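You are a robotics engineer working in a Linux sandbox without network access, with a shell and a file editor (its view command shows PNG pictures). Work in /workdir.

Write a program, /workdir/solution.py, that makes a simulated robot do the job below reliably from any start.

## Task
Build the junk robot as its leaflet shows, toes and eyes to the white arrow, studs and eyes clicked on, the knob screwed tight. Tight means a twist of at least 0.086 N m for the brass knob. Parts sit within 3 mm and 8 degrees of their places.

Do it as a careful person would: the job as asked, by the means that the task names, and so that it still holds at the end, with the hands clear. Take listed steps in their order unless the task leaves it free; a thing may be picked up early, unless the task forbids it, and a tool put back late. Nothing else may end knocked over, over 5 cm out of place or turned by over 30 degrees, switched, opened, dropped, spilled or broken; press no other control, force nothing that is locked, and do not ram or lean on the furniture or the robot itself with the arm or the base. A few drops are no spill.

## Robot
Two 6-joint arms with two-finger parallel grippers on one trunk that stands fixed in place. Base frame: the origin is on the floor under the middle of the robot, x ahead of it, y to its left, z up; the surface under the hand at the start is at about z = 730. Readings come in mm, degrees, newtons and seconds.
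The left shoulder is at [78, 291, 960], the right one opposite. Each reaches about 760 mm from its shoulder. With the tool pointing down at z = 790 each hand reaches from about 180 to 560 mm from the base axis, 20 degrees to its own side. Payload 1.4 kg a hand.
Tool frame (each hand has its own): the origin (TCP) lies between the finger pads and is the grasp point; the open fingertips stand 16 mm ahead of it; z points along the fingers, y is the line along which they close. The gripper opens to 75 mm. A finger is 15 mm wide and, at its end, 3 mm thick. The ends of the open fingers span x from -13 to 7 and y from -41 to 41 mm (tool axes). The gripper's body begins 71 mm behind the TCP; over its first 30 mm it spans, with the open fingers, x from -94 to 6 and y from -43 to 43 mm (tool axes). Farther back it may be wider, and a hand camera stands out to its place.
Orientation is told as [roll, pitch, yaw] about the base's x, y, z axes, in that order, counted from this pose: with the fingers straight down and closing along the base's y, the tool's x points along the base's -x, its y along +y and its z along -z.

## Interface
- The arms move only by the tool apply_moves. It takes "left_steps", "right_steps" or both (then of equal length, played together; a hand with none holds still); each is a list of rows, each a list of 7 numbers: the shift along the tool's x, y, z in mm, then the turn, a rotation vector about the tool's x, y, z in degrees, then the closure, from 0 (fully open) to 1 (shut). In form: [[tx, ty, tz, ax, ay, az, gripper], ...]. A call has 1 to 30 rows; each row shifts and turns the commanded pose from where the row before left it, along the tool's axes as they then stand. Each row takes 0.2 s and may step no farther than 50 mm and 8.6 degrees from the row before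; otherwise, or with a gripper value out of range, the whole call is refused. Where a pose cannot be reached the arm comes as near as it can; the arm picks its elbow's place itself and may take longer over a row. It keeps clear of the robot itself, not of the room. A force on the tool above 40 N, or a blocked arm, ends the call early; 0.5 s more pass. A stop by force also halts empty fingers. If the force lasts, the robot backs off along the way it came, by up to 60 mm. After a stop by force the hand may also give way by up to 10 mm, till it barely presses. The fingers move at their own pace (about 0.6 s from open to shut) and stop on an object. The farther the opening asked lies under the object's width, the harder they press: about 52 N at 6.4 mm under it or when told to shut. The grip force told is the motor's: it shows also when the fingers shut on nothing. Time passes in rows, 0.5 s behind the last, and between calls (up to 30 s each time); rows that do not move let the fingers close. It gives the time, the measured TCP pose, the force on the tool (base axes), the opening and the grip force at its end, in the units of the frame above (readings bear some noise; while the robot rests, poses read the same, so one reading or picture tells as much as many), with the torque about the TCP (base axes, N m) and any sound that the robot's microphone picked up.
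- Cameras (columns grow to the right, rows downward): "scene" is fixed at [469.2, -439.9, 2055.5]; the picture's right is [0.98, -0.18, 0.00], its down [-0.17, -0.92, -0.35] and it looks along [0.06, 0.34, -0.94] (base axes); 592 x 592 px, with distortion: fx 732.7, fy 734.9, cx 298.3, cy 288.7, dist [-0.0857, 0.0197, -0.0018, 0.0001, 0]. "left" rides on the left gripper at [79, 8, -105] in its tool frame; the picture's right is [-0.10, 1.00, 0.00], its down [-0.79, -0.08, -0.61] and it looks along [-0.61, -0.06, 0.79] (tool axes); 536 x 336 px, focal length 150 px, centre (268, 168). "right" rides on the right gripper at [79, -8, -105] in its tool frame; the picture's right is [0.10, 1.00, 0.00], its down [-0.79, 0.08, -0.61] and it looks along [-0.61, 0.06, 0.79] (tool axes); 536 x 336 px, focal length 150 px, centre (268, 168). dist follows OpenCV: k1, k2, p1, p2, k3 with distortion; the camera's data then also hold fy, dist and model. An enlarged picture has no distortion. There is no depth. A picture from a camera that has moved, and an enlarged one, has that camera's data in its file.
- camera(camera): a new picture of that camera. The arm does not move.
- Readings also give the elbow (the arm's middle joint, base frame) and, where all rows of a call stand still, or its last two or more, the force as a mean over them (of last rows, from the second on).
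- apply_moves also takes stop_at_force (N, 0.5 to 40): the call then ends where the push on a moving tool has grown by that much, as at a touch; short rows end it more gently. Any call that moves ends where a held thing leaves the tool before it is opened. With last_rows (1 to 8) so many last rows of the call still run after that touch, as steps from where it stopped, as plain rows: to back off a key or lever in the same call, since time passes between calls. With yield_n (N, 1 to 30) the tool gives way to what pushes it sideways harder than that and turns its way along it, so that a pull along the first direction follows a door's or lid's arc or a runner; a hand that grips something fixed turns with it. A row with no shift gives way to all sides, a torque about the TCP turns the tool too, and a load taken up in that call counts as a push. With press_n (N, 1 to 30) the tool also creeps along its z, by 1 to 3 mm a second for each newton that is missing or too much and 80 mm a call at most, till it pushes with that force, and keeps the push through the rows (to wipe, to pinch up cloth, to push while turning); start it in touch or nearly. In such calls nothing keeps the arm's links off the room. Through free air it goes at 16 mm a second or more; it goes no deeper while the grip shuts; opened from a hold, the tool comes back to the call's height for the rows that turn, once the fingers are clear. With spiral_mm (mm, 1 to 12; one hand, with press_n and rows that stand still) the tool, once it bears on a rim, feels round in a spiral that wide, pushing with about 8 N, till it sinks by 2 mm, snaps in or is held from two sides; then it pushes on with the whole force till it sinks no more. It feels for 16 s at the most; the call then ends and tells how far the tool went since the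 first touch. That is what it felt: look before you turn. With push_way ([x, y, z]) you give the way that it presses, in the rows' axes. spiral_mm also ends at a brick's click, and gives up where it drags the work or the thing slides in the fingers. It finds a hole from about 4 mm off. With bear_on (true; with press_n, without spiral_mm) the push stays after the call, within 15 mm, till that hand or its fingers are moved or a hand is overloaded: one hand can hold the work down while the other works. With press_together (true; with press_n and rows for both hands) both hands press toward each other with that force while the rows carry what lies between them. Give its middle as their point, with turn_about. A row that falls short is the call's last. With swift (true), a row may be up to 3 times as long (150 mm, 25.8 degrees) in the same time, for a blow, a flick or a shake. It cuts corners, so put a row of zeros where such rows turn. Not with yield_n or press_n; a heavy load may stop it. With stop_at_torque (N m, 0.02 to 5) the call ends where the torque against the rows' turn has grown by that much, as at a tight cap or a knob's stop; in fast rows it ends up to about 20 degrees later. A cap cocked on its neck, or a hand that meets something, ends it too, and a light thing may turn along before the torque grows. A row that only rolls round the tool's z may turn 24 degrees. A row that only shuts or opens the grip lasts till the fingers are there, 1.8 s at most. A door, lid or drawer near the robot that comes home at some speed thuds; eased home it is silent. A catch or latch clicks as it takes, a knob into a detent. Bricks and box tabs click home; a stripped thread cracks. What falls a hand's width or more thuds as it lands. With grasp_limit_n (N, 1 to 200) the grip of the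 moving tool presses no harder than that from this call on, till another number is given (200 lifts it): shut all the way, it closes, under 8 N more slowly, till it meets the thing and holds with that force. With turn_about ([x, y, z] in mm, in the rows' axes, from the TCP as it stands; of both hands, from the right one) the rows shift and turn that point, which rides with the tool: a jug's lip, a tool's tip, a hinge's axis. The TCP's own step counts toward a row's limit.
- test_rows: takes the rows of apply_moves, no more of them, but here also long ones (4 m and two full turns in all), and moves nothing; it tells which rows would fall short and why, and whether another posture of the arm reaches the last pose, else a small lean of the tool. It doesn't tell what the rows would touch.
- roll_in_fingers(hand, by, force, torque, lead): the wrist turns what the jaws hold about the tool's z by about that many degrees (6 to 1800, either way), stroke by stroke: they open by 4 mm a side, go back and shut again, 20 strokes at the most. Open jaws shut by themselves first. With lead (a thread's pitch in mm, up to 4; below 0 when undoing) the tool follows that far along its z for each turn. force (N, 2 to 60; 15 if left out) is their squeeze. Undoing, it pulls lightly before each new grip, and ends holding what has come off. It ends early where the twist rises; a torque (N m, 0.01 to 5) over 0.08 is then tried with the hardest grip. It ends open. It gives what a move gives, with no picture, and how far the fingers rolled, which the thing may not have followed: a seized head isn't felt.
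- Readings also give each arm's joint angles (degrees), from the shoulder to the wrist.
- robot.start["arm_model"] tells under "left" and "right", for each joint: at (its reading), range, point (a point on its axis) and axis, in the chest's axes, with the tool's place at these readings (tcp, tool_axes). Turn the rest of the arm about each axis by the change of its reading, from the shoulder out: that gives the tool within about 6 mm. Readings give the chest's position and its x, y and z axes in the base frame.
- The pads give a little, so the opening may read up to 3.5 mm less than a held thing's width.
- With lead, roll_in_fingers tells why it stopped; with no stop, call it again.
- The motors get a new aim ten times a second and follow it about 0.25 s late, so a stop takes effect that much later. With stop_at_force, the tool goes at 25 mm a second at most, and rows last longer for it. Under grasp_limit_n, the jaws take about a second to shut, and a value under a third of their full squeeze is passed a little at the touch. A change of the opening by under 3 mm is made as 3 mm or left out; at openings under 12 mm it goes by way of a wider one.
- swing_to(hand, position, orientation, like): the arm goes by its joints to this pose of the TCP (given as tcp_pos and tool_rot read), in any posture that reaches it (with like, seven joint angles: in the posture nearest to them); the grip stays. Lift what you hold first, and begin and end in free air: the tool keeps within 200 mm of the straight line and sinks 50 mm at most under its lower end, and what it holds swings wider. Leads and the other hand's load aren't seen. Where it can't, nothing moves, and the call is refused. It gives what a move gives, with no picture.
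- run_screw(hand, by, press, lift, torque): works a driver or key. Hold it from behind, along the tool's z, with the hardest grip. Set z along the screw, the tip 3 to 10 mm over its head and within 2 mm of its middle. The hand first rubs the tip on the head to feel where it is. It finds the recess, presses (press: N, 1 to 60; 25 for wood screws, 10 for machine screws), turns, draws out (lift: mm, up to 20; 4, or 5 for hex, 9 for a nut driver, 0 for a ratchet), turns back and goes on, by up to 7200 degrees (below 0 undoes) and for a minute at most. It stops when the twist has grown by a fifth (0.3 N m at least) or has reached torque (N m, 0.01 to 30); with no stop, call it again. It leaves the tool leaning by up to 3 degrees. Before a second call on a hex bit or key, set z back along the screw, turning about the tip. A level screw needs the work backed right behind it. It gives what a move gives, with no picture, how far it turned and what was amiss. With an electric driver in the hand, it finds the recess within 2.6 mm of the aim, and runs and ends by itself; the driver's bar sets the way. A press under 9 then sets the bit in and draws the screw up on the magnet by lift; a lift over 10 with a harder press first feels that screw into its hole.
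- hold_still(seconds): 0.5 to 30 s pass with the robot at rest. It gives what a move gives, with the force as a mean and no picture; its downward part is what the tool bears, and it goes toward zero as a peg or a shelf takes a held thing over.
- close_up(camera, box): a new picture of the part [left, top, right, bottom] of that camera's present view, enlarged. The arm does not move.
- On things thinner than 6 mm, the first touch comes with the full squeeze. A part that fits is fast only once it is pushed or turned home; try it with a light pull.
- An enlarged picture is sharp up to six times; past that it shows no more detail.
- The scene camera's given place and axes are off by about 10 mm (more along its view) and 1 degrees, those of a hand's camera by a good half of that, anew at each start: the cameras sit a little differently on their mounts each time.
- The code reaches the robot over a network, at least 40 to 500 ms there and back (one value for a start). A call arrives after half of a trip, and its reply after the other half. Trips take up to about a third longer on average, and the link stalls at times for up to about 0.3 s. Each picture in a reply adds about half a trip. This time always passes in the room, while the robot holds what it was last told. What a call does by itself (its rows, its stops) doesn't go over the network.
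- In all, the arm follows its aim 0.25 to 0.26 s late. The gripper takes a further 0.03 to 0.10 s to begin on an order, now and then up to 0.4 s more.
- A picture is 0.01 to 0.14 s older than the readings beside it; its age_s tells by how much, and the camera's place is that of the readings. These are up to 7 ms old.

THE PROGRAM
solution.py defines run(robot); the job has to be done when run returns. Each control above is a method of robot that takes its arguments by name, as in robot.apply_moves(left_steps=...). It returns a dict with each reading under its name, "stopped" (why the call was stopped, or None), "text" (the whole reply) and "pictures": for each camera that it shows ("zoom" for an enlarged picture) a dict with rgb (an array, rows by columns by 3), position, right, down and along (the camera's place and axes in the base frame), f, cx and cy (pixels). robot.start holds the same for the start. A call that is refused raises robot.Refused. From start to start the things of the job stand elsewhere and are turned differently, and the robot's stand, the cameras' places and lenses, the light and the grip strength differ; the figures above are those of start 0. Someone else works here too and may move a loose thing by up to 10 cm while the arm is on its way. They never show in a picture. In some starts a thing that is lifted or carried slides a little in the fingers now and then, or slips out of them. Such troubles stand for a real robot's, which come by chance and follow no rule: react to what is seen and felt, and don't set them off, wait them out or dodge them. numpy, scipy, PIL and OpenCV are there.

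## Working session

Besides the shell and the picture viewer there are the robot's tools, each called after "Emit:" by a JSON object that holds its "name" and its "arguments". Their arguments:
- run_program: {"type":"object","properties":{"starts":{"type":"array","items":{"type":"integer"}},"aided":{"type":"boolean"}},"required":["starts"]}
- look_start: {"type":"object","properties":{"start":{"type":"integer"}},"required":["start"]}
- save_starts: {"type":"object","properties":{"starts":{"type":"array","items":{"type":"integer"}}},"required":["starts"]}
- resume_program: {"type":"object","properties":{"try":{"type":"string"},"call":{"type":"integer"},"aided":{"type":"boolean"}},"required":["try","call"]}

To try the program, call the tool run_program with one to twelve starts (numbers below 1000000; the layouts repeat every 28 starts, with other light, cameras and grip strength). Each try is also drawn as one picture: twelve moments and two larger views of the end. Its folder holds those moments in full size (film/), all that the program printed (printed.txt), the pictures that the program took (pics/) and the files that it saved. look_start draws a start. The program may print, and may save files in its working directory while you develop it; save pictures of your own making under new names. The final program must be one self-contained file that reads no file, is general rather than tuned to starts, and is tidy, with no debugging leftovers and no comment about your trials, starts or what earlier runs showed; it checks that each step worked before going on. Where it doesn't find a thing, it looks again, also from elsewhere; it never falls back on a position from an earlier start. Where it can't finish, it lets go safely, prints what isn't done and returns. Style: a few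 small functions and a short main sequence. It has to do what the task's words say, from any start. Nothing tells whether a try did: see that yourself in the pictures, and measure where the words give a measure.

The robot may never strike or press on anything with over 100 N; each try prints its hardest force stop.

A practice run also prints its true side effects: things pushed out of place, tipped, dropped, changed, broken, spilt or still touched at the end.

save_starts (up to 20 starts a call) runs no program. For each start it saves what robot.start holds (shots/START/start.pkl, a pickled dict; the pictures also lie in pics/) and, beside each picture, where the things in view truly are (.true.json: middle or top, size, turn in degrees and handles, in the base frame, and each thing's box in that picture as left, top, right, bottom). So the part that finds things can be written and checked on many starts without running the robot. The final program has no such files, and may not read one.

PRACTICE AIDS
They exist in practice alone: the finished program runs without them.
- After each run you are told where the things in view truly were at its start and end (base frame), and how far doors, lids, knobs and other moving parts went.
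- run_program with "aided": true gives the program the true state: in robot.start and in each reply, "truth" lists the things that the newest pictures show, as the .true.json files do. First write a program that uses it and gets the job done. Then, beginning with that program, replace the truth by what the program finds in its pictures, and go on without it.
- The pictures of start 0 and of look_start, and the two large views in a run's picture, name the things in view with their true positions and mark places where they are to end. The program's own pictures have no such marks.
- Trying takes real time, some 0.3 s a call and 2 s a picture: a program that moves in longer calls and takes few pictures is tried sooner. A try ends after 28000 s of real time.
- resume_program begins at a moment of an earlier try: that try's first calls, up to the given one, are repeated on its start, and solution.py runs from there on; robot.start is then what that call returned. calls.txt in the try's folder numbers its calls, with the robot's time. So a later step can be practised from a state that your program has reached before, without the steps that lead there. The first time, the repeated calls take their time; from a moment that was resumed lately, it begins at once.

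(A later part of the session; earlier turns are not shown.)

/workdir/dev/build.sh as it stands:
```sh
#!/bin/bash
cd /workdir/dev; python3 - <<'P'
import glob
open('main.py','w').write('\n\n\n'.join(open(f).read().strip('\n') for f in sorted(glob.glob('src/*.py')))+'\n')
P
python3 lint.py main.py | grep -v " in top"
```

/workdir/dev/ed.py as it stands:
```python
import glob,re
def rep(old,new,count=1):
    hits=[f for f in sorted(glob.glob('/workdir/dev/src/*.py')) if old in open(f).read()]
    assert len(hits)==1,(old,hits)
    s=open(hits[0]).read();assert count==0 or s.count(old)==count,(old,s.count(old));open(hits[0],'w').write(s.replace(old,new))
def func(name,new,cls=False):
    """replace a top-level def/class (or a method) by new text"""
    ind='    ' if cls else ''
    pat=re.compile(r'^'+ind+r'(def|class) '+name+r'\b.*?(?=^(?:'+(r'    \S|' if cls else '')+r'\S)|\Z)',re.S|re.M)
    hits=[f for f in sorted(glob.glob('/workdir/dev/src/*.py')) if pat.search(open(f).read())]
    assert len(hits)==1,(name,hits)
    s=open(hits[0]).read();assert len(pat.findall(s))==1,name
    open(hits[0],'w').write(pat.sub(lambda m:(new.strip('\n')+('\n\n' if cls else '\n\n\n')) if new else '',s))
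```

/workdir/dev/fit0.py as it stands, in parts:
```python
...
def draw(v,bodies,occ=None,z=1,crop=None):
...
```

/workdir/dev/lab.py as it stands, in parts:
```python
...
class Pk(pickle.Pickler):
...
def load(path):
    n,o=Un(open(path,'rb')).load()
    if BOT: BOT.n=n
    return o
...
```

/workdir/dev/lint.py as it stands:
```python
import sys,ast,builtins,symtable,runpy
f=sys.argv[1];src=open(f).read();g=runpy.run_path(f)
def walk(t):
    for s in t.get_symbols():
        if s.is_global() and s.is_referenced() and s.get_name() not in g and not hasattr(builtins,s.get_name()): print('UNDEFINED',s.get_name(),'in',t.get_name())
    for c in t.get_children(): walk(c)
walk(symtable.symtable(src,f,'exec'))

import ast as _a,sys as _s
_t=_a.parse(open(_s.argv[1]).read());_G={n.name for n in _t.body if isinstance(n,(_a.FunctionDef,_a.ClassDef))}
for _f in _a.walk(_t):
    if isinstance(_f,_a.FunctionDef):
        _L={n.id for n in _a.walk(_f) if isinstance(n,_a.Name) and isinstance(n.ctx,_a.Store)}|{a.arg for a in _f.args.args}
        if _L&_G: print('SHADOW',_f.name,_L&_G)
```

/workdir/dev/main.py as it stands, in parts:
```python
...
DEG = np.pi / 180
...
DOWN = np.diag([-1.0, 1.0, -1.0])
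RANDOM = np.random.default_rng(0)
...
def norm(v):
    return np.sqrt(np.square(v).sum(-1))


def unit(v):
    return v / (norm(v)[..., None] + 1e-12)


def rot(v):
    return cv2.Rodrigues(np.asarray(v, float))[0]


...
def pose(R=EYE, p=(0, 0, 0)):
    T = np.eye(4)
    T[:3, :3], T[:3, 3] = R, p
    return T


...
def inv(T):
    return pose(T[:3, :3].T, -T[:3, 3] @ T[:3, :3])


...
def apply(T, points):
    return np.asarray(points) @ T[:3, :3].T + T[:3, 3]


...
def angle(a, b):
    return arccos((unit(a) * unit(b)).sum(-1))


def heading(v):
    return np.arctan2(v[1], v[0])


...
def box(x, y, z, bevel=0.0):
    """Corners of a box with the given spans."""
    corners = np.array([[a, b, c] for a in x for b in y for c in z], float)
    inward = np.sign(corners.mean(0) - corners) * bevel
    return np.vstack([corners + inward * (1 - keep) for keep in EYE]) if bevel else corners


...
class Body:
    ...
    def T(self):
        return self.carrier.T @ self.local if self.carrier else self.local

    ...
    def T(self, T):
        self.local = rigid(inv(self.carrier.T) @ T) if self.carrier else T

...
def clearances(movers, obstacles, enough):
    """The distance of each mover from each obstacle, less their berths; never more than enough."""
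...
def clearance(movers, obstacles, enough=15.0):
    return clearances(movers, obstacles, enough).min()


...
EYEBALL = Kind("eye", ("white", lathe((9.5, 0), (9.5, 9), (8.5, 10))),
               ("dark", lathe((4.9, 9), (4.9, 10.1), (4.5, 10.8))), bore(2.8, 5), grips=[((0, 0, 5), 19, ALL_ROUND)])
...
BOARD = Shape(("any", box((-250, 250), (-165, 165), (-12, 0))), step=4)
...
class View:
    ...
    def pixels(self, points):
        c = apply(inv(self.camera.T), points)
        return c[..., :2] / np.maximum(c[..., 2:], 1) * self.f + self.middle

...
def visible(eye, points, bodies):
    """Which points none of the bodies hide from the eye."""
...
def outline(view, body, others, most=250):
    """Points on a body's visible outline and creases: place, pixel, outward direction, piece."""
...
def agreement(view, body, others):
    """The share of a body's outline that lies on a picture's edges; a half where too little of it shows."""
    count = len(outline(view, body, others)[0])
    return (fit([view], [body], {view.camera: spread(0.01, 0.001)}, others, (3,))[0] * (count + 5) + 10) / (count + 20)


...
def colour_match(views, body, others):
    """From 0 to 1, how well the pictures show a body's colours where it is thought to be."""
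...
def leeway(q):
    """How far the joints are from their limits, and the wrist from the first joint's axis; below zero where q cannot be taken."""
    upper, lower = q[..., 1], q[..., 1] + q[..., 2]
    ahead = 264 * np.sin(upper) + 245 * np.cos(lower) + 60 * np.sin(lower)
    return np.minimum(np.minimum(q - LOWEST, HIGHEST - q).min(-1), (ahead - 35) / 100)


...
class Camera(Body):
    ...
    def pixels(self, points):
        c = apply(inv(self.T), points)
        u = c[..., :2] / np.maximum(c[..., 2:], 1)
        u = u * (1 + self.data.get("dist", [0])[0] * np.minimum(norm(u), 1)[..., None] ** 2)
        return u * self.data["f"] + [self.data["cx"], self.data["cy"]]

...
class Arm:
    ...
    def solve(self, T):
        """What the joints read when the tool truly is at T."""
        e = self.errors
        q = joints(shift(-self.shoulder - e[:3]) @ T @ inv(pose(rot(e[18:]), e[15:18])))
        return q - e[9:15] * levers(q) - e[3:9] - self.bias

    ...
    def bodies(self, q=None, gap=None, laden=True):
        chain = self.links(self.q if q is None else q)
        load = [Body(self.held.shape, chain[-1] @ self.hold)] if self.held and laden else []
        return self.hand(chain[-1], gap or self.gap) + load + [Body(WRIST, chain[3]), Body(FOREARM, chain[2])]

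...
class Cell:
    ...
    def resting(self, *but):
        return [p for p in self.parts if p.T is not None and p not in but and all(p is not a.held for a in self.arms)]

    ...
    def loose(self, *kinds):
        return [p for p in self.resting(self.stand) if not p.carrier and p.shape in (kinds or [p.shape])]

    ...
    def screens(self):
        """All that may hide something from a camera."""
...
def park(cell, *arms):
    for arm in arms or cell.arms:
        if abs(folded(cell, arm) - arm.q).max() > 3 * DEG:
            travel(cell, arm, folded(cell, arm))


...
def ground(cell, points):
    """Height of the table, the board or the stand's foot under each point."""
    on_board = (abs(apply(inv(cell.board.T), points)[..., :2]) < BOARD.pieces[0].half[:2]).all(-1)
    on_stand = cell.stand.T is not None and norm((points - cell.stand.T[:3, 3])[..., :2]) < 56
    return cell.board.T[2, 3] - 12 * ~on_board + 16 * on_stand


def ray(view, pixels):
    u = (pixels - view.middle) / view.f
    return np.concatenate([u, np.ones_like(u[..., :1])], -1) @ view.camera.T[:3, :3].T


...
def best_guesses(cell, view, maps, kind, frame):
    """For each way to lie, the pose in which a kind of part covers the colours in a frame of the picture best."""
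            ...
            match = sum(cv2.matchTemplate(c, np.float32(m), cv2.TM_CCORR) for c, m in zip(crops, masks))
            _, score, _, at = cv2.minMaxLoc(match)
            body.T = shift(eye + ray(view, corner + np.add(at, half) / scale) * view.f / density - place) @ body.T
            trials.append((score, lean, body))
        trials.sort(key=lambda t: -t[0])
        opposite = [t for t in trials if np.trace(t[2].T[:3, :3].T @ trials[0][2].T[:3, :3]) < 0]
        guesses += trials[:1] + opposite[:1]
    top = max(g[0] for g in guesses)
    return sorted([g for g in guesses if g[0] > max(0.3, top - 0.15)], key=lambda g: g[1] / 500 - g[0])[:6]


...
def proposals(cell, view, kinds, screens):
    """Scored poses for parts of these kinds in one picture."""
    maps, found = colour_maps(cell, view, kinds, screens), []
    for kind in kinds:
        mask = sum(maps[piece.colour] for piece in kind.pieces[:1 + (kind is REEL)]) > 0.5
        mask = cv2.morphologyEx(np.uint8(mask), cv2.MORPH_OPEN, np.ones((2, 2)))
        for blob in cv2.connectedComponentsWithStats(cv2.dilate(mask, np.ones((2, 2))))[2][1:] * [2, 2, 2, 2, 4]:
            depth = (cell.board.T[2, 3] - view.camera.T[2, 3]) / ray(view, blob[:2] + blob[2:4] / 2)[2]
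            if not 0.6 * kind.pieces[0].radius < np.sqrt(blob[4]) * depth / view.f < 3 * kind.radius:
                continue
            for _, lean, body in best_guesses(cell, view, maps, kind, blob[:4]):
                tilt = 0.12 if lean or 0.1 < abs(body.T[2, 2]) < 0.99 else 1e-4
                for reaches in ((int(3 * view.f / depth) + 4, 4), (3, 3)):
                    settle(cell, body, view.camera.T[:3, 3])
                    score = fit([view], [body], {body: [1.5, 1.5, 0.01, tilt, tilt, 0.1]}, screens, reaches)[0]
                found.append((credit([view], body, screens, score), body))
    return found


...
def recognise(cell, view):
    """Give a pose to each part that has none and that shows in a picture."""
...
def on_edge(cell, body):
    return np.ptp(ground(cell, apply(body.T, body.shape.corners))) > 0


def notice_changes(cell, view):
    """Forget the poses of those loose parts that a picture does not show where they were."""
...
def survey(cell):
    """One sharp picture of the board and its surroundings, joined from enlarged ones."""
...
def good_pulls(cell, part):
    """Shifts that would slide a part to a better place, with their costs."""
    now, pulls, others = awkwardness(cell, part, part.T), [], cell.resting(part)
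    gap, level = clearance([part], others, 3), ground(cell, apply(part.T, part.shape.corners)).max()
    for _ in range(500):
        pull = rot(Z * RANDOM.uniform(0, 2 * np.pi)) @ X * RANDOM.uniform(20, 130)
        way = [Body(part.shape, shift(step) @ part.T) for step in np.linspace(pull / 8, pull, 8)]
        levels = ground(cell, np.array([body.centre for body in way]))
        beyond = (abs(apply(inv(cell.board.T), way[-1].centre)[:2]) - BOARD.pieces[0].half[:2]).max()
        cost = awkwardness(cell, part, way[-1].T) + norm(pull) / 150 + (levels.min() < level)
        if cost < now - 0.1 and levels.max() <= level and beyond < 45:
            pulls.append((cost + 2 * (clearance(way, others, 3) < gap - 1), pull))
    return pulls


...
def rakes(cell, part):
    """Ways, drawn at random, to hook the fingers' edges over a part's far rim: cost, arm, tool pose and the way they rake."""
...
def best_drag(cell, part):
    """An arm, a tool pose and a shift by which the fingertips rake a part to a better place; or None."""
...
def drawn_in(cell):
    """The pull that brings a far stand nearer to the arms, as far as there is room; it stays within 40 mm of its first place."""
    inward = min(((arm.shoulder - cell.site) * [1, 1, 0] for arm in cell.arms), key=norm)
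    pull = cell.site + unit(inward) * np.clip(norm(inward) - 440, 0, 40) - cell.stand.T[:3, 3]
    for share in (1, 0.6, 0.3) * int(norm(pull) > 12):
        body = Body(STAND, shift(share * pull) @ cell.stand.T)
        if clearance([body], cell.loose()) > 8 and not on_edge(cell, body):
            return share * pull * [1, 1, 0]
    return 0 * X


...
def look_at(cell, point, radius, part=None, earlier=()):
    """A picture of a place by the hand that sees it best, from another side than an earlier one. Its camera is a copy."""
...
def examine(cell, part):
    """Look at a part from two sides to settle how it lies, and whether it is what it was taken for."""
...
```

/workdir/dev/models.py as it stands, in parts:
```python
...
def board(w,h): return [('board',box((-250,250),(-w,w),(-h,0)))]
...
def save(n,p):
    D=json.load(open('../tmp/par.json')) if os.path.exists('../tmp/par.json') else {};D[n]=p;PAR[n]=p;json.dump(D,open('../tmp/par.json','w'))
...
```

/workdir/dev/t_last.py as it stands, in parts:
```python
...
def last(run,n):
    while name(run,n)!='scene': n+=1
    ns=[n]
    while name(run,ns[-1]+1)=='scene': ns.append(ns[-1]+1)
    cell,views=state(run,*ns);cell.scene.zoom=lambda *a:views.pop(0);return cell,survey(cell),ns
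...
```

View /workdir/tmp/m.png

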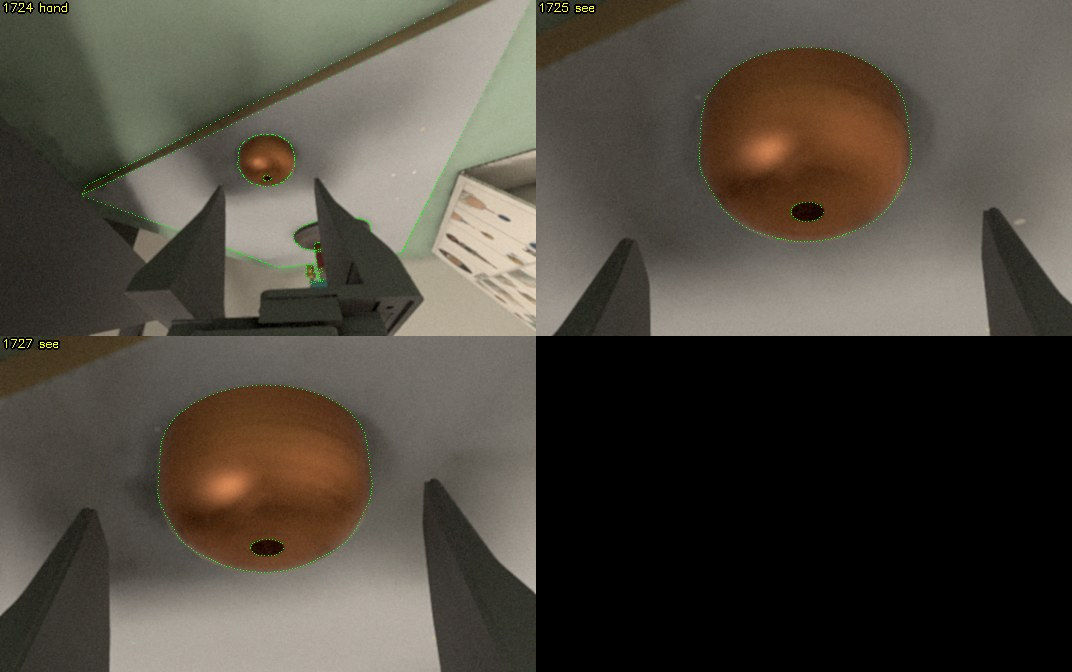

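```bash
cd /workdir/dev; cat t_last.py; python3 - <<'E'
from t_last import *
cell,view=last('034_start164',24)
print(view.size)
Image.fromarray(view.rgb).resize((view.size[0]//3,view.size[1]//3)).save('../tmp/m.png')
print(view.pixels(np.array([343,492,760.]))/3)
E
```

```text
"""rebuild the survey whose tiles start at or after call n"""
from lab import *
def name(run,n): 
    p=f'../runs/{run}/st/{n}.pkl';return Un(open(p,'rb')).load()[1] if os.path.exists(p) else None
def last(run,n):
    while name(run,n)!='scene': n+=1
    ns=[n]
    while name(run,ns[-1]+1)=='scene': ns.append(ns[-1]+1)
    cell,views=state(run,*ns);cell.scene.zoom=lambda *a:views.pop(0);return cell,survey(cell),ns
if __name__=='__main__':
    cell,v,ns=last(sys.argv[1],int(sys.argv[2]));print(ns,v.size);Image.fromarray(draw(v,cell.resting()+[cell.board,cell.easel],cell.screens())).save('/tmp/a.png')Traceback (most recent call last):
  File "<stdin>", line 2, in <module>
  File "/workdir/dev/t_last.py", line 9, in last
    cell,views=state(run,*ns);cell.scene.zoom=lambda *a:views.pop(0);return cell,survey(cell),ns
                                                                                 ~~~~~~^^^^^^
  File "/workdir/dev/main.py", line 1350, in survey
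    tiles = [camera.zoom(spots.min(0) + (n + 0.5) * side, side * 0.53) for n in np.unique((spots - spots.min(0)) // side, axis=0)]
             ~~~~~~~~~~~^^^^^^^^^^^^^^^^^^^^^^^^^^^^^^^^^^^^^^^^^^^^^^
  File "/workdir/dev/t_last.py", line 9, in <lambda>
    cell,views=state(run,*ns);cell.scene.zoom=lambda *a:views.pop(0);return cell,survey(cell),ns
                                                        ~~~~~~~~~^^^
IndexError: pop from empty list
```

View /workdir/tmp/m.png

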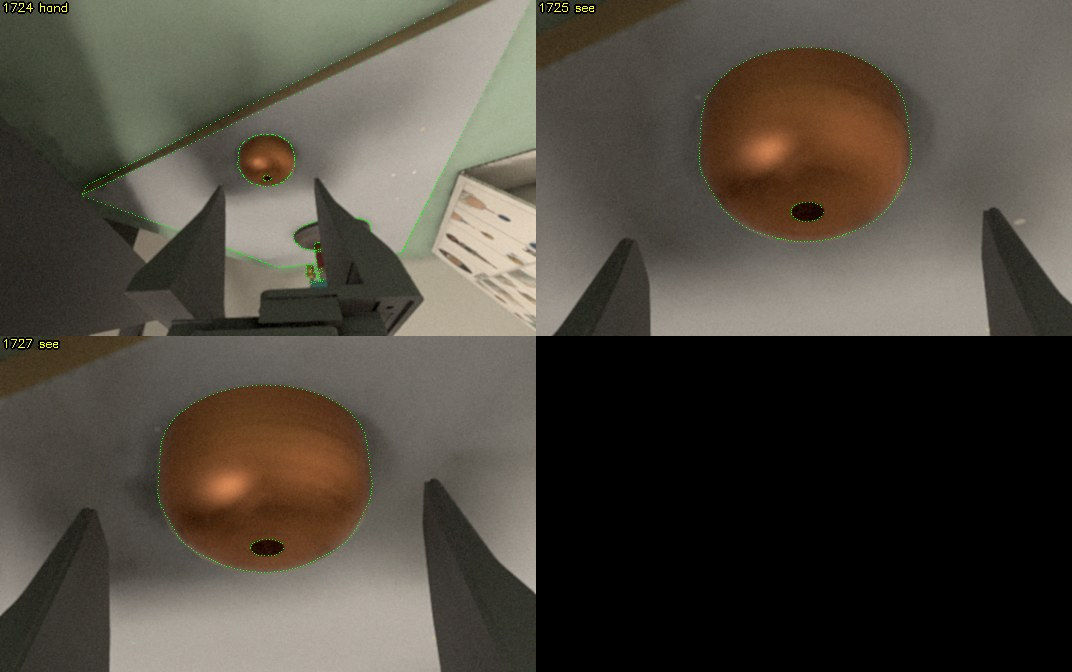

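```bash
cd /workdir/dev; python3 - <<'E'
from t_last import *
cell,view,ns=last('034_start164',544)
print(view.size,ns)
im=draw(view,cell.resting()+[cell.board,cell.easel],cell.screens())
Image.fromarray(im).resize((view.size[0]//2,view.size[1]//2)).save('../tmp/m.png')
print(view.pixels(np.array([343,492,760.]))/2)
for score,b in proposals(cell,view,[TIN],cell.screens()): print(score,b.centre)
E
```

```text
[1664 1156] [547, 548, 549, 550, 551, 552, 553, 554]
[ 11.95 283.  ]
```

View /workdir/tmp/m.png

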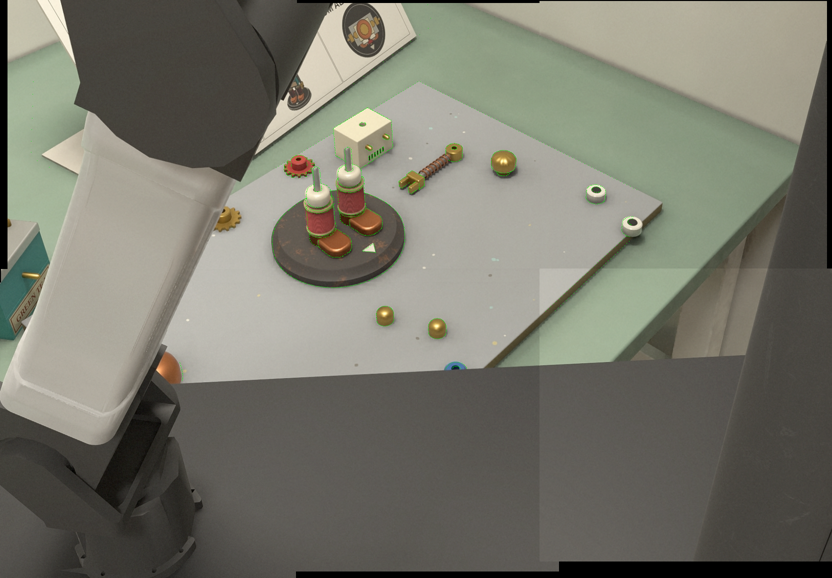

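```bash
cd /workdir/dev; cat > e_.py <<'E'
from ed import *
func("look_round",'''
def searching(cell):
    """Pictures of the table: the scene camera's, then the hands', beginning where the first shows least."""
    park(cell)
    view, cell.phantoms = survey(cell), []
    notice_changes(cell, view)
    spots = [[x, y, 0] for y in (-110, 70, -200, 200) for x in (-240, -80, 80, 240)]
    spots = apply(cell.board.T, spots + RANDOM.uniform(-30, 30, (len(spots), 3)) * [1, 1, 0])
    shown = [visible(cell.scene.T[:3, 3], spot + box((-40, 40), (-40, 40), (8,)), cell.screens()).mean() for spot in spots]
    yield view
    for n in np.argsort(np.add(shown, np.linspace(0, 0.6, len(spots)))):
        with suppress(Blocked):
            yield look_at(cell, spots[n], 110)


def look_round(cell, wanted):
    """Bring what is known of the loose parts up to date, searching with the hands while a wanted kind is missing."""
    for view in searching(cell):
        for _ in range(4):
            recognise(cell, view)
            for part in cell.loose():
                if part.T is not None and not part.sure:
                    with suppress(Blocked):
                        examine(cell, part)
        cell.changed = False
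        if not any(p.T is None and p.shape in wanted for p in cell.parts):
            return
''')
E
python3 e_.py; bash build.sh; cat ../tmp/tt_a.txt; python3 - <<'E'
from t_last import *
cell,view,ns=last('034_start150',1268)
print(view.size,ns,cell.board.T[:3,3],heading(cell.board.T[:,0])/DEG)
C=apply(cell.board.T,[[250,165,0],[250,-165,0],[-250,165,0],[-250,-165,0]]);print(C)
c=view.pixels(C[0]).astype(int)
im=draw(view,cell.resting()+[cell.board,cell.easel],cell.screens())
a=Image.fromarray(im).resize((view.size[0]//2,view.size[1]//2))
b=Image.fromarray(view.rgb).crop((c[0]-100,c[1]-100,c[0]+100,c[1]+100)).resize((500,500))
o=Image.new('RGB',(a.width+500,max(a.height,500)));o.paste(a,(0,0));o.paste(b,(a.width,0));o.save('../tmp/m.png')
for a in cell.arms: print(a.shoulder+a.errors[:3])
E
```

```text
23 d 486: <l-100>tud 1.4 tud 0.3 <l100>cog 1.4 <l-120>arm 1.7 <l30>arm 1.3 <l90>cog 1.4 cpu 30
17 d 527: tud 0.4 <l-30>tud 1.2 <l50>cog 1.2 arm 0.9 <l-40>arm 1.5 <l40>cog 1.1 cpu 18
19 d 425: tud 0.5 tud 0.3 <r30>cog 1.2 <r20>arm 1.3 <r-30>arm 1.0 cog 0.7 cpu 18
15 d 416: tud 0.3 tud 0.5 cog 0.9 <l-50>arm 1.1 <l-20>arm 1.0 cog 0.6 cpu 14
12 d 438: tud 0.4 tud 0.6 <r-20>cog 1.1 <r20>arm 1.0 [2214 1670] [1274, 1275, 1276, 1277, 1278, 1279, 1280, 1281, 1282, 1283, 1284] [428.  84. 742.] -46.0
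[[ 720.36   18.78  742.  ]
 [ 482.97 -210.45  742.  ]
 [ 373.03  378.45  742.  ]
 [ 135.64  149.22  742.  ]]
[ 63.44 310.77 960.06]
[  53.15 -286.26  960.28]
```

View /workdir/tmp/m.png

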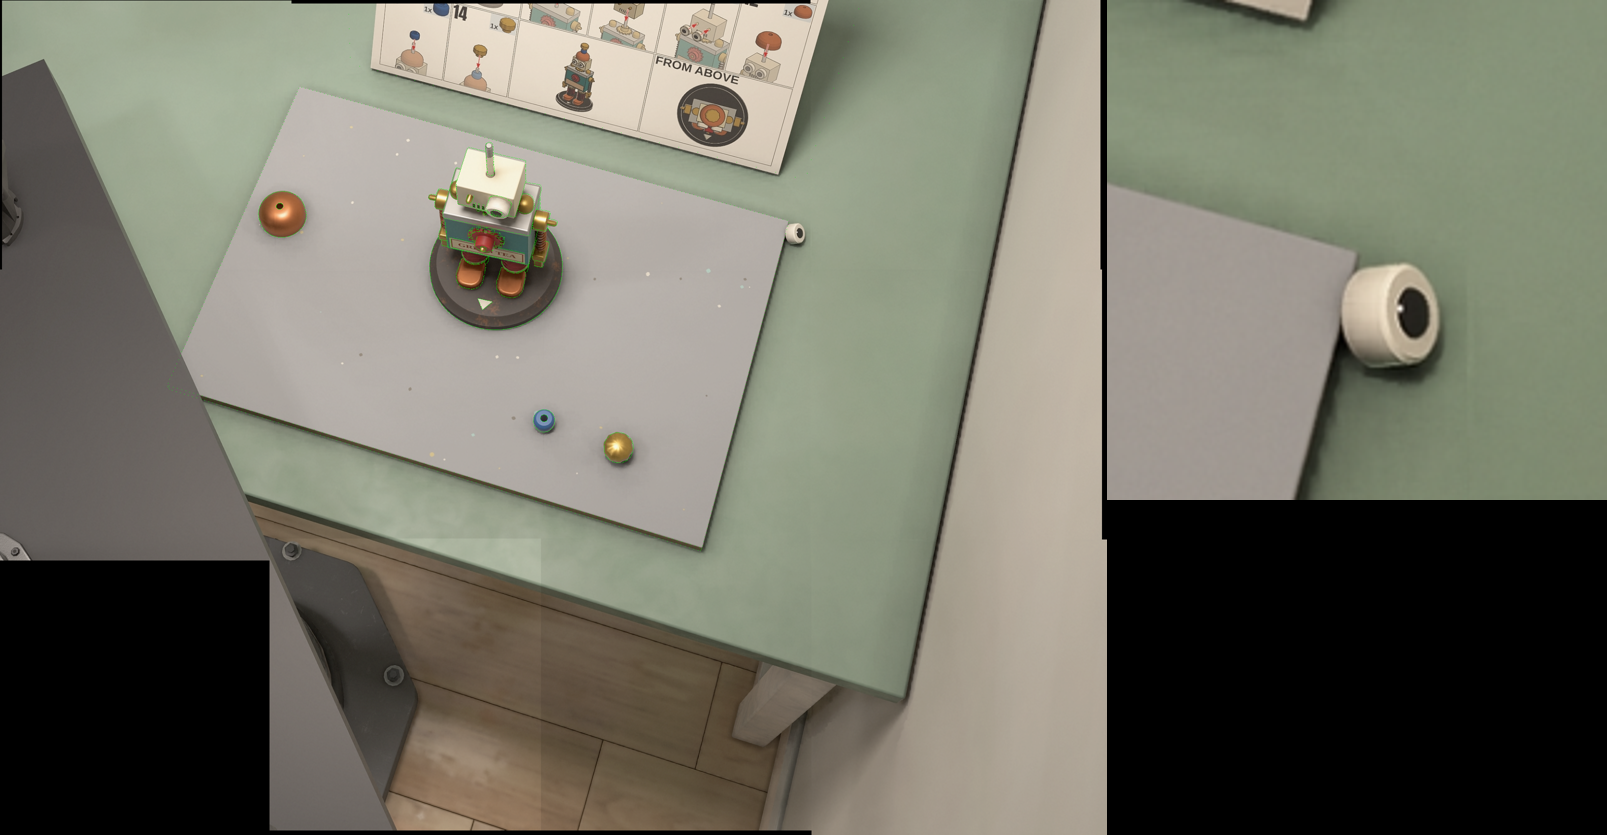

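```bash
cd /workdir/dev; cat > e_.py <<'E'
from ed import *
rep("""        if clearance([body], cell.loose()) > 8 and not on_edge(cell, body):""","""        if clearance([body], cell.loose()) > 8 and beyond_board(cell, body.centre) < -65:""")
rep('''def ray(view, pixels):''','''def beyond_board(cell, points):
    """How far points are outside the board's outline."""
    return (abs(apply(inv(cell.board.T), points)[..., :2]) - BOARD.pieces[0].half[:2]).max(-1)


def ray(view, pixels):''')
rep("""    on_board = (abs(apply(inv(cell.board.T), points)[..., :2]) < BOARD.pieces[0].half[:2]).all(-1)
""","")
rep("12 * ~on_board + 16","12 * (beyond_board(cell, points) > 0) + 16")
rep("""        beyond = (abs(apply(inv(cell.board.T), way[-1].centre)[:2]) - BOARD.pieces[0].half[:2]).max()
""","")
rep("and beyond < 45:","and beyond_board(cell, way[-1].centre) < 45:")
E
python3 e_.py; bash build.sh; cat > t_.py <<'E'
from t_last import *
np.set_printoptions(precision=2,suppress=True,linewidth=200)
cell,view,ns=last('034_start150',1268)
_bg=main.best_guesses
def bg(*a):
    r=_bg(*a);print('guesses',[(round(s,2),l,round(angle(b.T[:3,2],Z)/DEG)) for s,l,b in r]);return r
main.best_guesses=bg
ims=[]
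for score,b in proposals(cell,view,[EYEBALL],cell.screens()):
    print(round(score,2),b.centre,b.T[:3,2],colour_match([view],b,cell.screens()),agreement(view,b,cell.screens()))
    c=view.pixels(b.centre).astype(int);ims.append(cv2.resize(draw(view,[b],cell.screens())[c[1]-35:c[1]+35,c[0]-35:c[0]+35],(210,210),interpolation=cv2.INTER_NEAREST))
Image.fromarray(np.hstack(ims[:7])).save('../tmp/m.png')
E
python3 t_.py
```

```text
guesses [(0.58, 0, 90), (0.57, 0, 90), (0.56, 11, 87), (0.56, 11, 93), (0.51, 0, 0), (0.51, 0, 180)]
guesses [(0.31, 0, 90)]
guesses [(0.35, 0, 90), (0.35, 0, 90)]
guesses [(0.31, 0, 90)]
0.15 [718.19   4.39 746.12] [ 0.59  0.81 -0.  ] 0.5241979992382387 0.3282335019316858
0.15 [716.89   3.49 746.12] [-0.65 -0.76 -0.  ] 0.41807927233822323 0.37779747530634317
0.14 [718.19   4.39 746.15] [ 0.61  0.8  -0.  ] 0.4676375596616647 0.3322924761782119
0.15 [716.14   2.95 748.09] [-0.64 -0.77 -0.01] 0.38951255265149703 0.3796508123285711
0.18 [717.14   3.64 747.35] [-0. -0.  1.] 0.40602051755937085 0.32359323181900257
0.15 [714.85   2.37 746.65] [ 0. -0. -1.] 0.4306612078750648 0.3687993374259583
0.01 [ 483.9  -337.16  739.5 ] [-0.63  0.78 -0.  ] 0.6056841769725346 0.18180474136372857
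0.13 [ 505.26 -359.57  739.5 ] [-0.16  0.99 -0.  ] 0.5762092219235365 0.30638967559004243
0.11 [ 507.24 -359.3   739.5 ] [ 0.24 -0.97 -0.  ] 0.5512010774056653 0.29893311676963746
0.08 [ 429.38 -410.93  739.5 ] [-0.66  0.75  0.  ] 0.46374526695806984 0.3007440767397982
```

View /workdir/tmp/m.png

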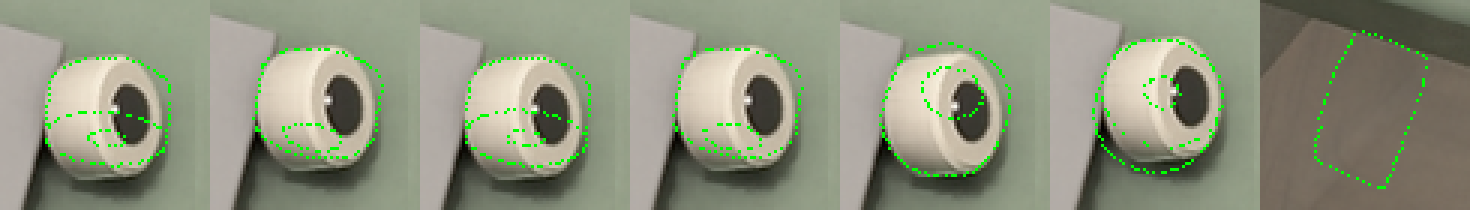

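```bash
cd /workdir/dev; cat > t_.py <<'E'
from t_last import *
import inspect
np.set_printoptions(precision=2,suppress=True,linewidth=200)
cell,view,ns=last('034_start150',1268)
src=inspect.getsource(main.best_guesses).replace("max(0.3, top - 0.15)","0.1").replace("[:6]","[:30]");exec(src,vars(main))
_bg=main.best_guesses
def bg(*a):
    r=_bg(*a)
    if max(g[0] for g in r)<.5: return []
    print('guesses',[(round(s,2),l,round(angle(b.T[:3,2],Z)/DEG)) for s,l,b in r]);return r
main.best_guesses=bg
ims=[]
for score,b in sorted(proposals(cell,view,[EYEBALL],cell.screens()),key=lambda p:-p[0])[:7]:
    print(round(score,2),b.centre,b.T[:3,2],colour_match([view],b,cell.screens()),agreement(view,b,cell.screens()))
    c=view.pixels(b.centre).astype(int);ims.append(cv2.resize(draw(view,[b],cell.screens())[c[1]-35:c[1]+35,c[0]-35:c[0]+35],(210,210),interpolation=cv2.INTER_NEAREST))
Image.fromarray(np.hstack(ims[:7])).save('../tmp/m.png')
E
python3 t_.py
```

```text
guesses [(0.58, 0, 90), (0.57, 0, 90), (0.56, 11, 87), (0.56, 11, 93), (0.51, 0, 0), (0.51, 0, 180), (0.51, 11, 11), (0.5, 11, 169), (0.53, 28, 152), (0.53, 28, 28), (0.55, 45, 45), (0.55, 45, 135), (0.52, 60, 120), (0.51, 60, 60)]
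0.51 [719.15   4.9  740.78] [ 0.55 -0.54  0.63] 0.7760932393374155 0.6491931827011145
0.51 [719.37   5.1  740.23] [ 0.55 -0.53  0.65] 0.7591186591672444 0.6484174228983962
0.49 [719.2    4.96 740.66] [ 0.55 -0.54  0.63] 0.7618965749650567 0.636926899097776
0.39 [718.46   5.69 739.79] [-0.55  0.59 -0.59] 0.65602517817814 0.5615897693772789
0.38 [718.47   5.68 739.76] [-0.55  0.59 -0.6 ] 0.6559089727688238 0.5566997613085466
0.37 [718.1    5.52 740.4 ] [-0.51  0.54 -0.67] 0.6731362891093782 0.5346421143935411
0.26 [717.84   3.54 744.52] [ 0.22 -0.34  0.91] 0.5611894826105176 0.42278449712605265
```

View /workdir/tmp/m.png

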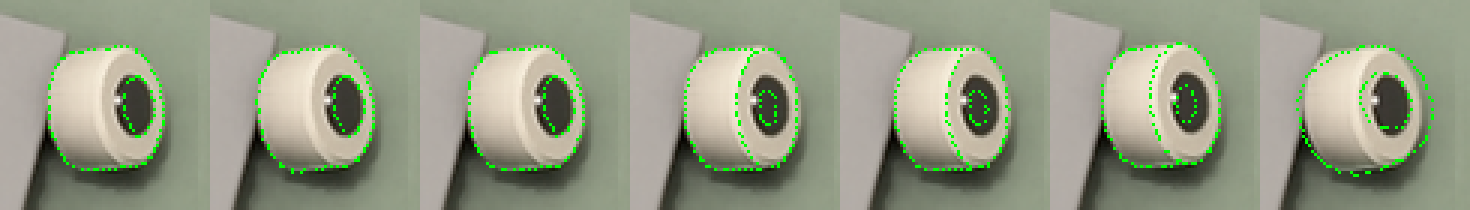

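```bash
cd /workdir/dev; cat > e_.py <<'E'
from ed import *
rep("key=lambda g: g[1] / 500 - g[0])[:6]","key=lambda g: g[1] / 500 - g[0])[:16]")
rep("""            for _, lean, body in best_guesses(cell, view, maps, kind, blob[:4]):
""","""            for n, (_, lean, body) in enumerate(best_guesses(cell, view, maps, kind, blob[:4])):
                if n > 5 and max(score for score, _ in found[-n:]) > 0.45:
                    break
""")
E
python3 e_.py; bash build.sh; cat > t_.py <<'E'
from t_last import *
np.set_printoptions(precision=2,suppress=True,linewidth=200)
cell,view,ns=last('034_start150',1268)
recognise(cell,view);eye=cell.loose(EYEBALL)[0];Pk(open('../tmp/eye10.pkl','wb')).dump((0,cell))
print([norm((eye.centre-a.shoulder-a.errors[:3])[:2]) for a in cell.arms])
for a in cell.arms:
  for lean in range(50,80,3):
    d=unit((eye.centre-a.shoulder)*[1,1,0])
    for r in range(700,780,2):
        p=(a.shoulder+a.errors[:3])*[1,1,0]+d*r+Z*738
        R=rot(Z*heading(d))@rot(-Y*lean*DEG)@DOWN;T=pose(R,p-R@[5.5,0,16])
        if leeway(a.solve(T))<0: break
        last_=r,a.solve(T)/DEG,clearance(a.bodies(a.solve(T),8),cell.fixed,30)
    print(a.side,lean,*last_)
print(len(list(rakes(cell,eye))),len(good_pulls(cell,eye)),best_drag(cell,eye))
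E
python3 t_.py; cat ../tmp/tt_a.txt | tail -n +5
```

```text
#0   marks [ 17.58 -11.61]
#0 found eye 0.51 [719.37   5.1  740.23] 49.72 False
12 d 438: tud 0.4 tud 0.6 <r-20>cog 1.1 <r20>arm 1.0 <r40>arm 1.4 <r-60>cog 1.3 cpu 21
10 d 442: tud 0.3 tud 0.5 cog 0.6 arm 1.0 arm 1.0 cog 0.7 cpu 9
1 d 442: tud 0.3 tud 0.5 cog 0.6 <l10>arm 1.1 <l-20>arm 1.2 <l20>cog 1.0 cpu 12
2 d 423: tud 0.3 tud 0.4 cog 0.7 <l20>arm 1.2 Traceback (most recent call last):
  File "/workdir/dev/t_.py", line 4, in <module>
    recognise(cell,view);eye=cell.loose(EYEBALL)[0];Pk(open('../tmp/eye10.pkl','wb')).dump((0,cell))
                                                    ~~~~~~~~~~~~~~~~~~~~~~~~~~~~~~~~~~~~~~^^^^^^^^^^
AttributeError: Can't get local object 'last.<locals>.<lambda>'
```

```bash
cd /workdir/dev; sed -i 's/eye=cell.loose(EYEBALL)\[0\];/eye=cell.loose(EYEBALL)[0];del cell.scene.zoom;/' t_.py; python3 t_.py
```

```text
#0   marks [ 17.58 -11.61]
#0 found eye 0.51 [719.37   5.1  740.23] 49.72 False
[np.float64(723.6589583989849), np.float64(727.1439208493664)]Traceback (most recent call last):
  File "/workdir/dev/t_.py", line 14, in <module>
    print(a.side,lean,*last_)
                       ^^^^^
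NameError: name 'last_' is not defined
```

```bash
cd /workdir/dev; cat > t_.py <<'E'
from lab import *
np.set_printoptions(precision=1,suppress=True,linewidth=200)
cell=load('../tmp/eye10.pkl');eye=cell.loose(EYEBALL)[0]
for a in cell.arms:
  for lean in range(54,78,3):
    d=unit((eye.centre-a.shoulder)*[1,1,0]);l=[]
    for r in range(600,780,2):
        p=(a.shoulder+a.errors[:3])*[1,1,0]+d*r+Z*738
        R=rot(Z*heading(d))@rot(-Y*lean*DEG)@DOWN;T=pose(R,p-R@[5.5,0,16])
        if leeway(a.solve(T))>0: l=r,a.solve(T)/DEG,clearances(a.bodies(a.solve(T),8),cell.fixed,30).min(1)
    print(a.side,lean,*l)
print(len(list(rakes(cell,eye))),len(good_pulls(cell,eye)),best_drag(cell,eye))
E
python3 t_.py
```

```text
left 54 700 [-22.5  81.7 -52.6   5.7  -2.4   0.1] [ -3.2  -3.2  30.   13.4 -12.9  30.   30. ]
left 57 710 [-22.5  83.2 -53.6   2.1  -2.4   0.1] [ -2.   -3.2  30.    6.5 -15.   30.   30. ]
left 60 718 [-22.5  84.1 -53.1  -2.3  -2.4   0.1] [  0.4  -2.2  29.2  -0.5 -18.3  30.   30. ]
left 63 726 [-22.5  85.5 -53.5  -6.3  -2.4   0.1] [  1.2   0.7  25.5  -7.5 -26.9  30.   30. ]
left 66 732 [-22.5  86.3 -52.6 -11.   -2.4   0.1] [  2.2   2.2  21.8 -10.8 -35.5  30.   30. ]
left 69 738 [-22.5  87.6 -52.7 -15.2  -2.4   0.1] [  3.8   3.3  17.9 -10.7 -43.9  30.   30. ]
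left 72 744 [-22.5  89.5 -53.9 -19.   -2.4   0.1] [  3.6   3.6  14.  -16.5 -47.8  30.   30. ]
left 75 748 [-22.5  90.9 -53.9 -23.4  -2.4   0.1] [  3.1   3.2  10.  -23.4 -47.9  30.   30. ]
right 54 700 [ 25.5  81.5 -52.    5.4   1.4   0.5] [ -3.2  -3.2  30.   13.4 -11.4  30.   30. ]
right 57 710 [ 25.5  83.1 -53.    1.8   1.4   0.5] [ -3.2  -3.2  30.    6.5 -15.   30.   30. ]
right 60 718 [ 25.5  84.  -52.6  -2.6   1.4   0.5] [ -3.1  -3.1  29.2  -0.5 -16.4  30.   30. ]
right 63 726 [ 25.5  85.4 -53.   -6.5   1.4   0.5] [ -3.1  -2.4  25.5  -7.5 -24.8  30.   30. ]
right 66 732 [ 25.5  86.3 -52.2 -11.2   1.4   0.5] [ -2.7  -1.2  21.8 -10.8 -33.1  30.   30. ]
right 69 738 [ 25.5  87.6 -52.3 -15.5   1.4   0.5] [ -0.4  -0.4  17.9 -10.7 -41.4  30.   30. ]
right 72 744 [ 25.5  89.5 -53.5 -19.2   1.4   0.5] [  0.6   0.6  14.  -16.5 -48.   30.   30. ]
right 75 748 [ 25.5  90.9 -53.5 -23.6   1.4   0.5] [  1.1   0.5  10.  -23.4 -47.9  30.   30. ]
0 197 None
```

```bash
cd /workdir/dev; cat > t_.py <<'E'
from lab import *
np.set_printoptions(precision=1,suppress=True,linewidth=200)
cell=load('../tmp/eye10.pkl');eye=cell.loose(EYEBALL)[0]
a=cell.arms[0];d=unit((eye.centre-a.shoulder)*[1,1,0]);S=(a.shoulder+a.errors[:3])*[1,1,0]
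for z in (736,744):
 for roll in (0,30,45,60,75,90,105):
  best=(0,)
  for lean in range(44,78,2):
   for aside in (-14,-7,0,7,14):
    R=rot(Z*(heading(d)+aside*DEG))@rot(-Y*lean*DEG)@DOWN@rot(Z*roll*DEG)
    for r in range(760,max(best[0],660),-2):
        T=pose(R,S+d*r+Z*z-R@[5.5,0,16])
        if leeway(a.solve(T))>DEG:
            c=clearances(a.bodies(a.solve(T),.1)[2:],cell.fixed,30).min(1)
            if c.min()>1: best=r,lean,aside,a.solve(T)/DEG,c
            break
  print(z,roll,*best)
E
python3 t_.py; grep -n "spring" ../shots/12/pics/000_scene.true.json | head -3; python3 - <<'E'
import json
for t in json.load(open('/workdir/shots/12/pics/000_scene.true.json'))['things']:
    if 'spring' in t['name']: print({k:t[k] for k in t if k!='box'})
E
```

```text
736 0 678 48 -7 [-21.3  79.6 -52.1  13.5  -8.5   5.6] [30.  25.1  1.2 30.  30. ]
736 30 692 50 -14 [-22.3  80.4 -51.3  10.4 -13.1  39.3] [22.9 23.5  2.5 30.  30. ]
736 45 722 58 -7 [-24.4  84.9 -52.9  -1.3  -6.6  47.7] [ 4.5 11.5  2.9 30.  30. ]
736 60 716 56 0 [-26.9  84.7 -51.9  -0.2   1.4  57.6] [ 1.6 24.7 12.  30.  30. ]
736 75 716 54 0 [-27.4  84.7 -51.2   1.    1.7  72.1] [ 1.  30.  12.9 30.  30. ]
736 90 718 52 0 [-27.6  85.2 -51.3   2.6   1.8  86.9] [ 3.  30.  11.3 30.  30. ]
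736 105 706 44 0 [-27.5  83.3 -51.2  12.5   1.2 101.5] [ 1.7 30.  14.6 30.  30. ]
744 0 686 50 -7 [-21.2  79.7 -52.9  12.2  -8.7   5.4] [30.  28.6  4.  30.  30. ]
744 30 716 58 -14 [-21.9  82.2 -50.9   0.2 -14.7  38. ] [20.2 13.4  1.6 30.  30. ]
744 45 732 62 -7 [-24.3  85.5 -52.5  -6.3  -6.8  47.5] [ 6.6 10.6  2.3 30.  30. ]
744 60 726 60 0 [-26.9  85.3 -51.6  -5.    1.5  57.9] [ 3.5 24.2 11.1 30.  30. ]
744 75 726 58 0 [-27.4  85.5 -51.2  -3.7   1.9  72.4] [ 2.8 30.  11.1 30.  30. ]
744 90 732 58 0 [-27.6  87.2 -52.   -4.6   2.1  87.4] [ 1.5 30.   8.1 30.  30. ]
744 105 718 48 0 [-27.5  84.3 -52.1   8.4   1.4 101.7] [ 2.7 30.  13.6 30.  30. ]
1:{"time_s": 0.0, "things": [{"name": "iron stand", "centre": [473.0, 153.0, 791.0], "size": [124.0, 124.0, 98.0], "yaw": 56.0, "tilt": 0, "foot_top_z": [742.0, 840.0], "box": [245, 191, 322, 266]}, {"name": "copper shoe", "centre": [352.0, -75.0, 748.0], "size": [25.0, 46.0, 12.0], "yaw": -143.0, "tilt": 0, "foot_top_z": [742.0, 754.0], "box": [291, 386, 300, 399]}, {"name": "red cotton reel", "centre": [422.0, 49.0, 758.0], "size": [26.0, 26.0, 32.0], "yaw": -31.0, "tilt": 0, "foot_top_z": [742.0, 774.0], "box": [289, 292, 296, 307]}, {"name": "china bead", "centre": [366.0, 98.0, 749.0], "size": [22.0, 22.0, 14.0], "yaw": -169.0, "tilt": 0, "foot_top_z": [742.0, 756.0]}, {"name": "copper shoe", "centre": [320.0, 15.0, 748.0], "size": [25.0, 46.0, 12.0], "yaw": -79.0, "tilt": 0, "foot_top_z": [742.0, 754.0]}, {"name": "red cotton reel", "centre": [586.0, -6.0, 758.0], "size": [26.0, 26.0, 32.0], "yaw": 39.0, "tilt": 0, "foot_top_z": [742.0, 774.0], "box": [386, 267, 405, 288]}, {"name": "china bead", "centre": [488.0, -91.0, 749.0], "size": [22.0, 22.0, 14.0], "yaw": 148.0, "tilt": 0, "foot_top_z": [742.0, 756.0], "box": [360, 349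, 374, 363]}, {"name": "tea tin", "centre": [350.0, 340.0, 824.0], "size": [114.0, 60.0, 164.0], "yaw": 118.0, "tilt": 0, "foot_top_z": [742.0, 906.0], "box": [127, 139, 163, 187]}, {"name": "spring arm", "centre": [645.0, -51.0, 746.0], "size": [18.0, 85.0, 12.0], "yaw": 92.0, "tilt": 5, "foot_top_z": [736.0, 755.0], "box": [417, 269, 465, 303]}, {"name": "spring arm", "centre": [723.0, 7.0, 736.0], "size": [18.0, 85.0, 12.0], "yaw": 142.0, "tilt": 0, "foot_top_z": [730.0, 742.0], "box": [453, 208, 470, 260]}, {"name": "red cog", "centre": [549.0, 33.0, 748.0], "size": [31.0, 31.0, 12.0], "yaw": 121.0, "tilt": 0, "foot_top_z": [742.0, 754.0], "box": [352, 260, 372, 279]}, {"name": "collar cog", "centre": [280.0, 82.0, 748.0], "size": [33.0, 33.0, 12.0], "yaw": -72.0, "tilt": 0, "foot_top_z": [742.0, 754.0], "box": [187, 313, 207, 323]}, {"name": "spice tin", "centre": [589.0, 77.0, 760.0], "size": [50.0, 36.0, 43.0], "yaw": -45.0, "tilt": 90, "foot_top_z": [742.0, 778.0], "box": [353, 212, 390, 247]}, {"name": "bell dome", "centre": [299.0, 245.0, 753.0], "size": [44.0, 44.0, 22.0], "yaw": -45.0, "tilt": 0, "foot_top_z": [742.0, 764.0], "box": [149, 216, 177, 244]}, {"name": "blue bead", "centre": [240.0, 43.0, 749.0], "size": [19.0, 19.0, 14.0], "yaw": -83.0, "tilt": 0, "foot_top_z": [742.0, 756.0]}, {"name": "shoulder stud", "centre": [252.0, 185.0, 748.0], "size": [15.0, 15.0, 12.0], "yaw": -145.0, "tilt": 0, "foot_top_z": [742.0, 754.0], "box": [148, 271, 159, 281]}]}
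{'name': 'spring arm', 'centre': [645.0, -51.0, 746.0], 'size': [18.0, 85.0, 12.0], 'yaw': 92.0, 'tilt': 5, 'foot_top_z': [736.0, 755.0]}
{'name': 'spring arm', 'centre': [723.0, 7.0, 736.0], 'size': [18.0, 85.0, 12.0], 'yaw': 142.0, 'tilt': 0, 'foot_top_z': [730.0, 742.0]}
```

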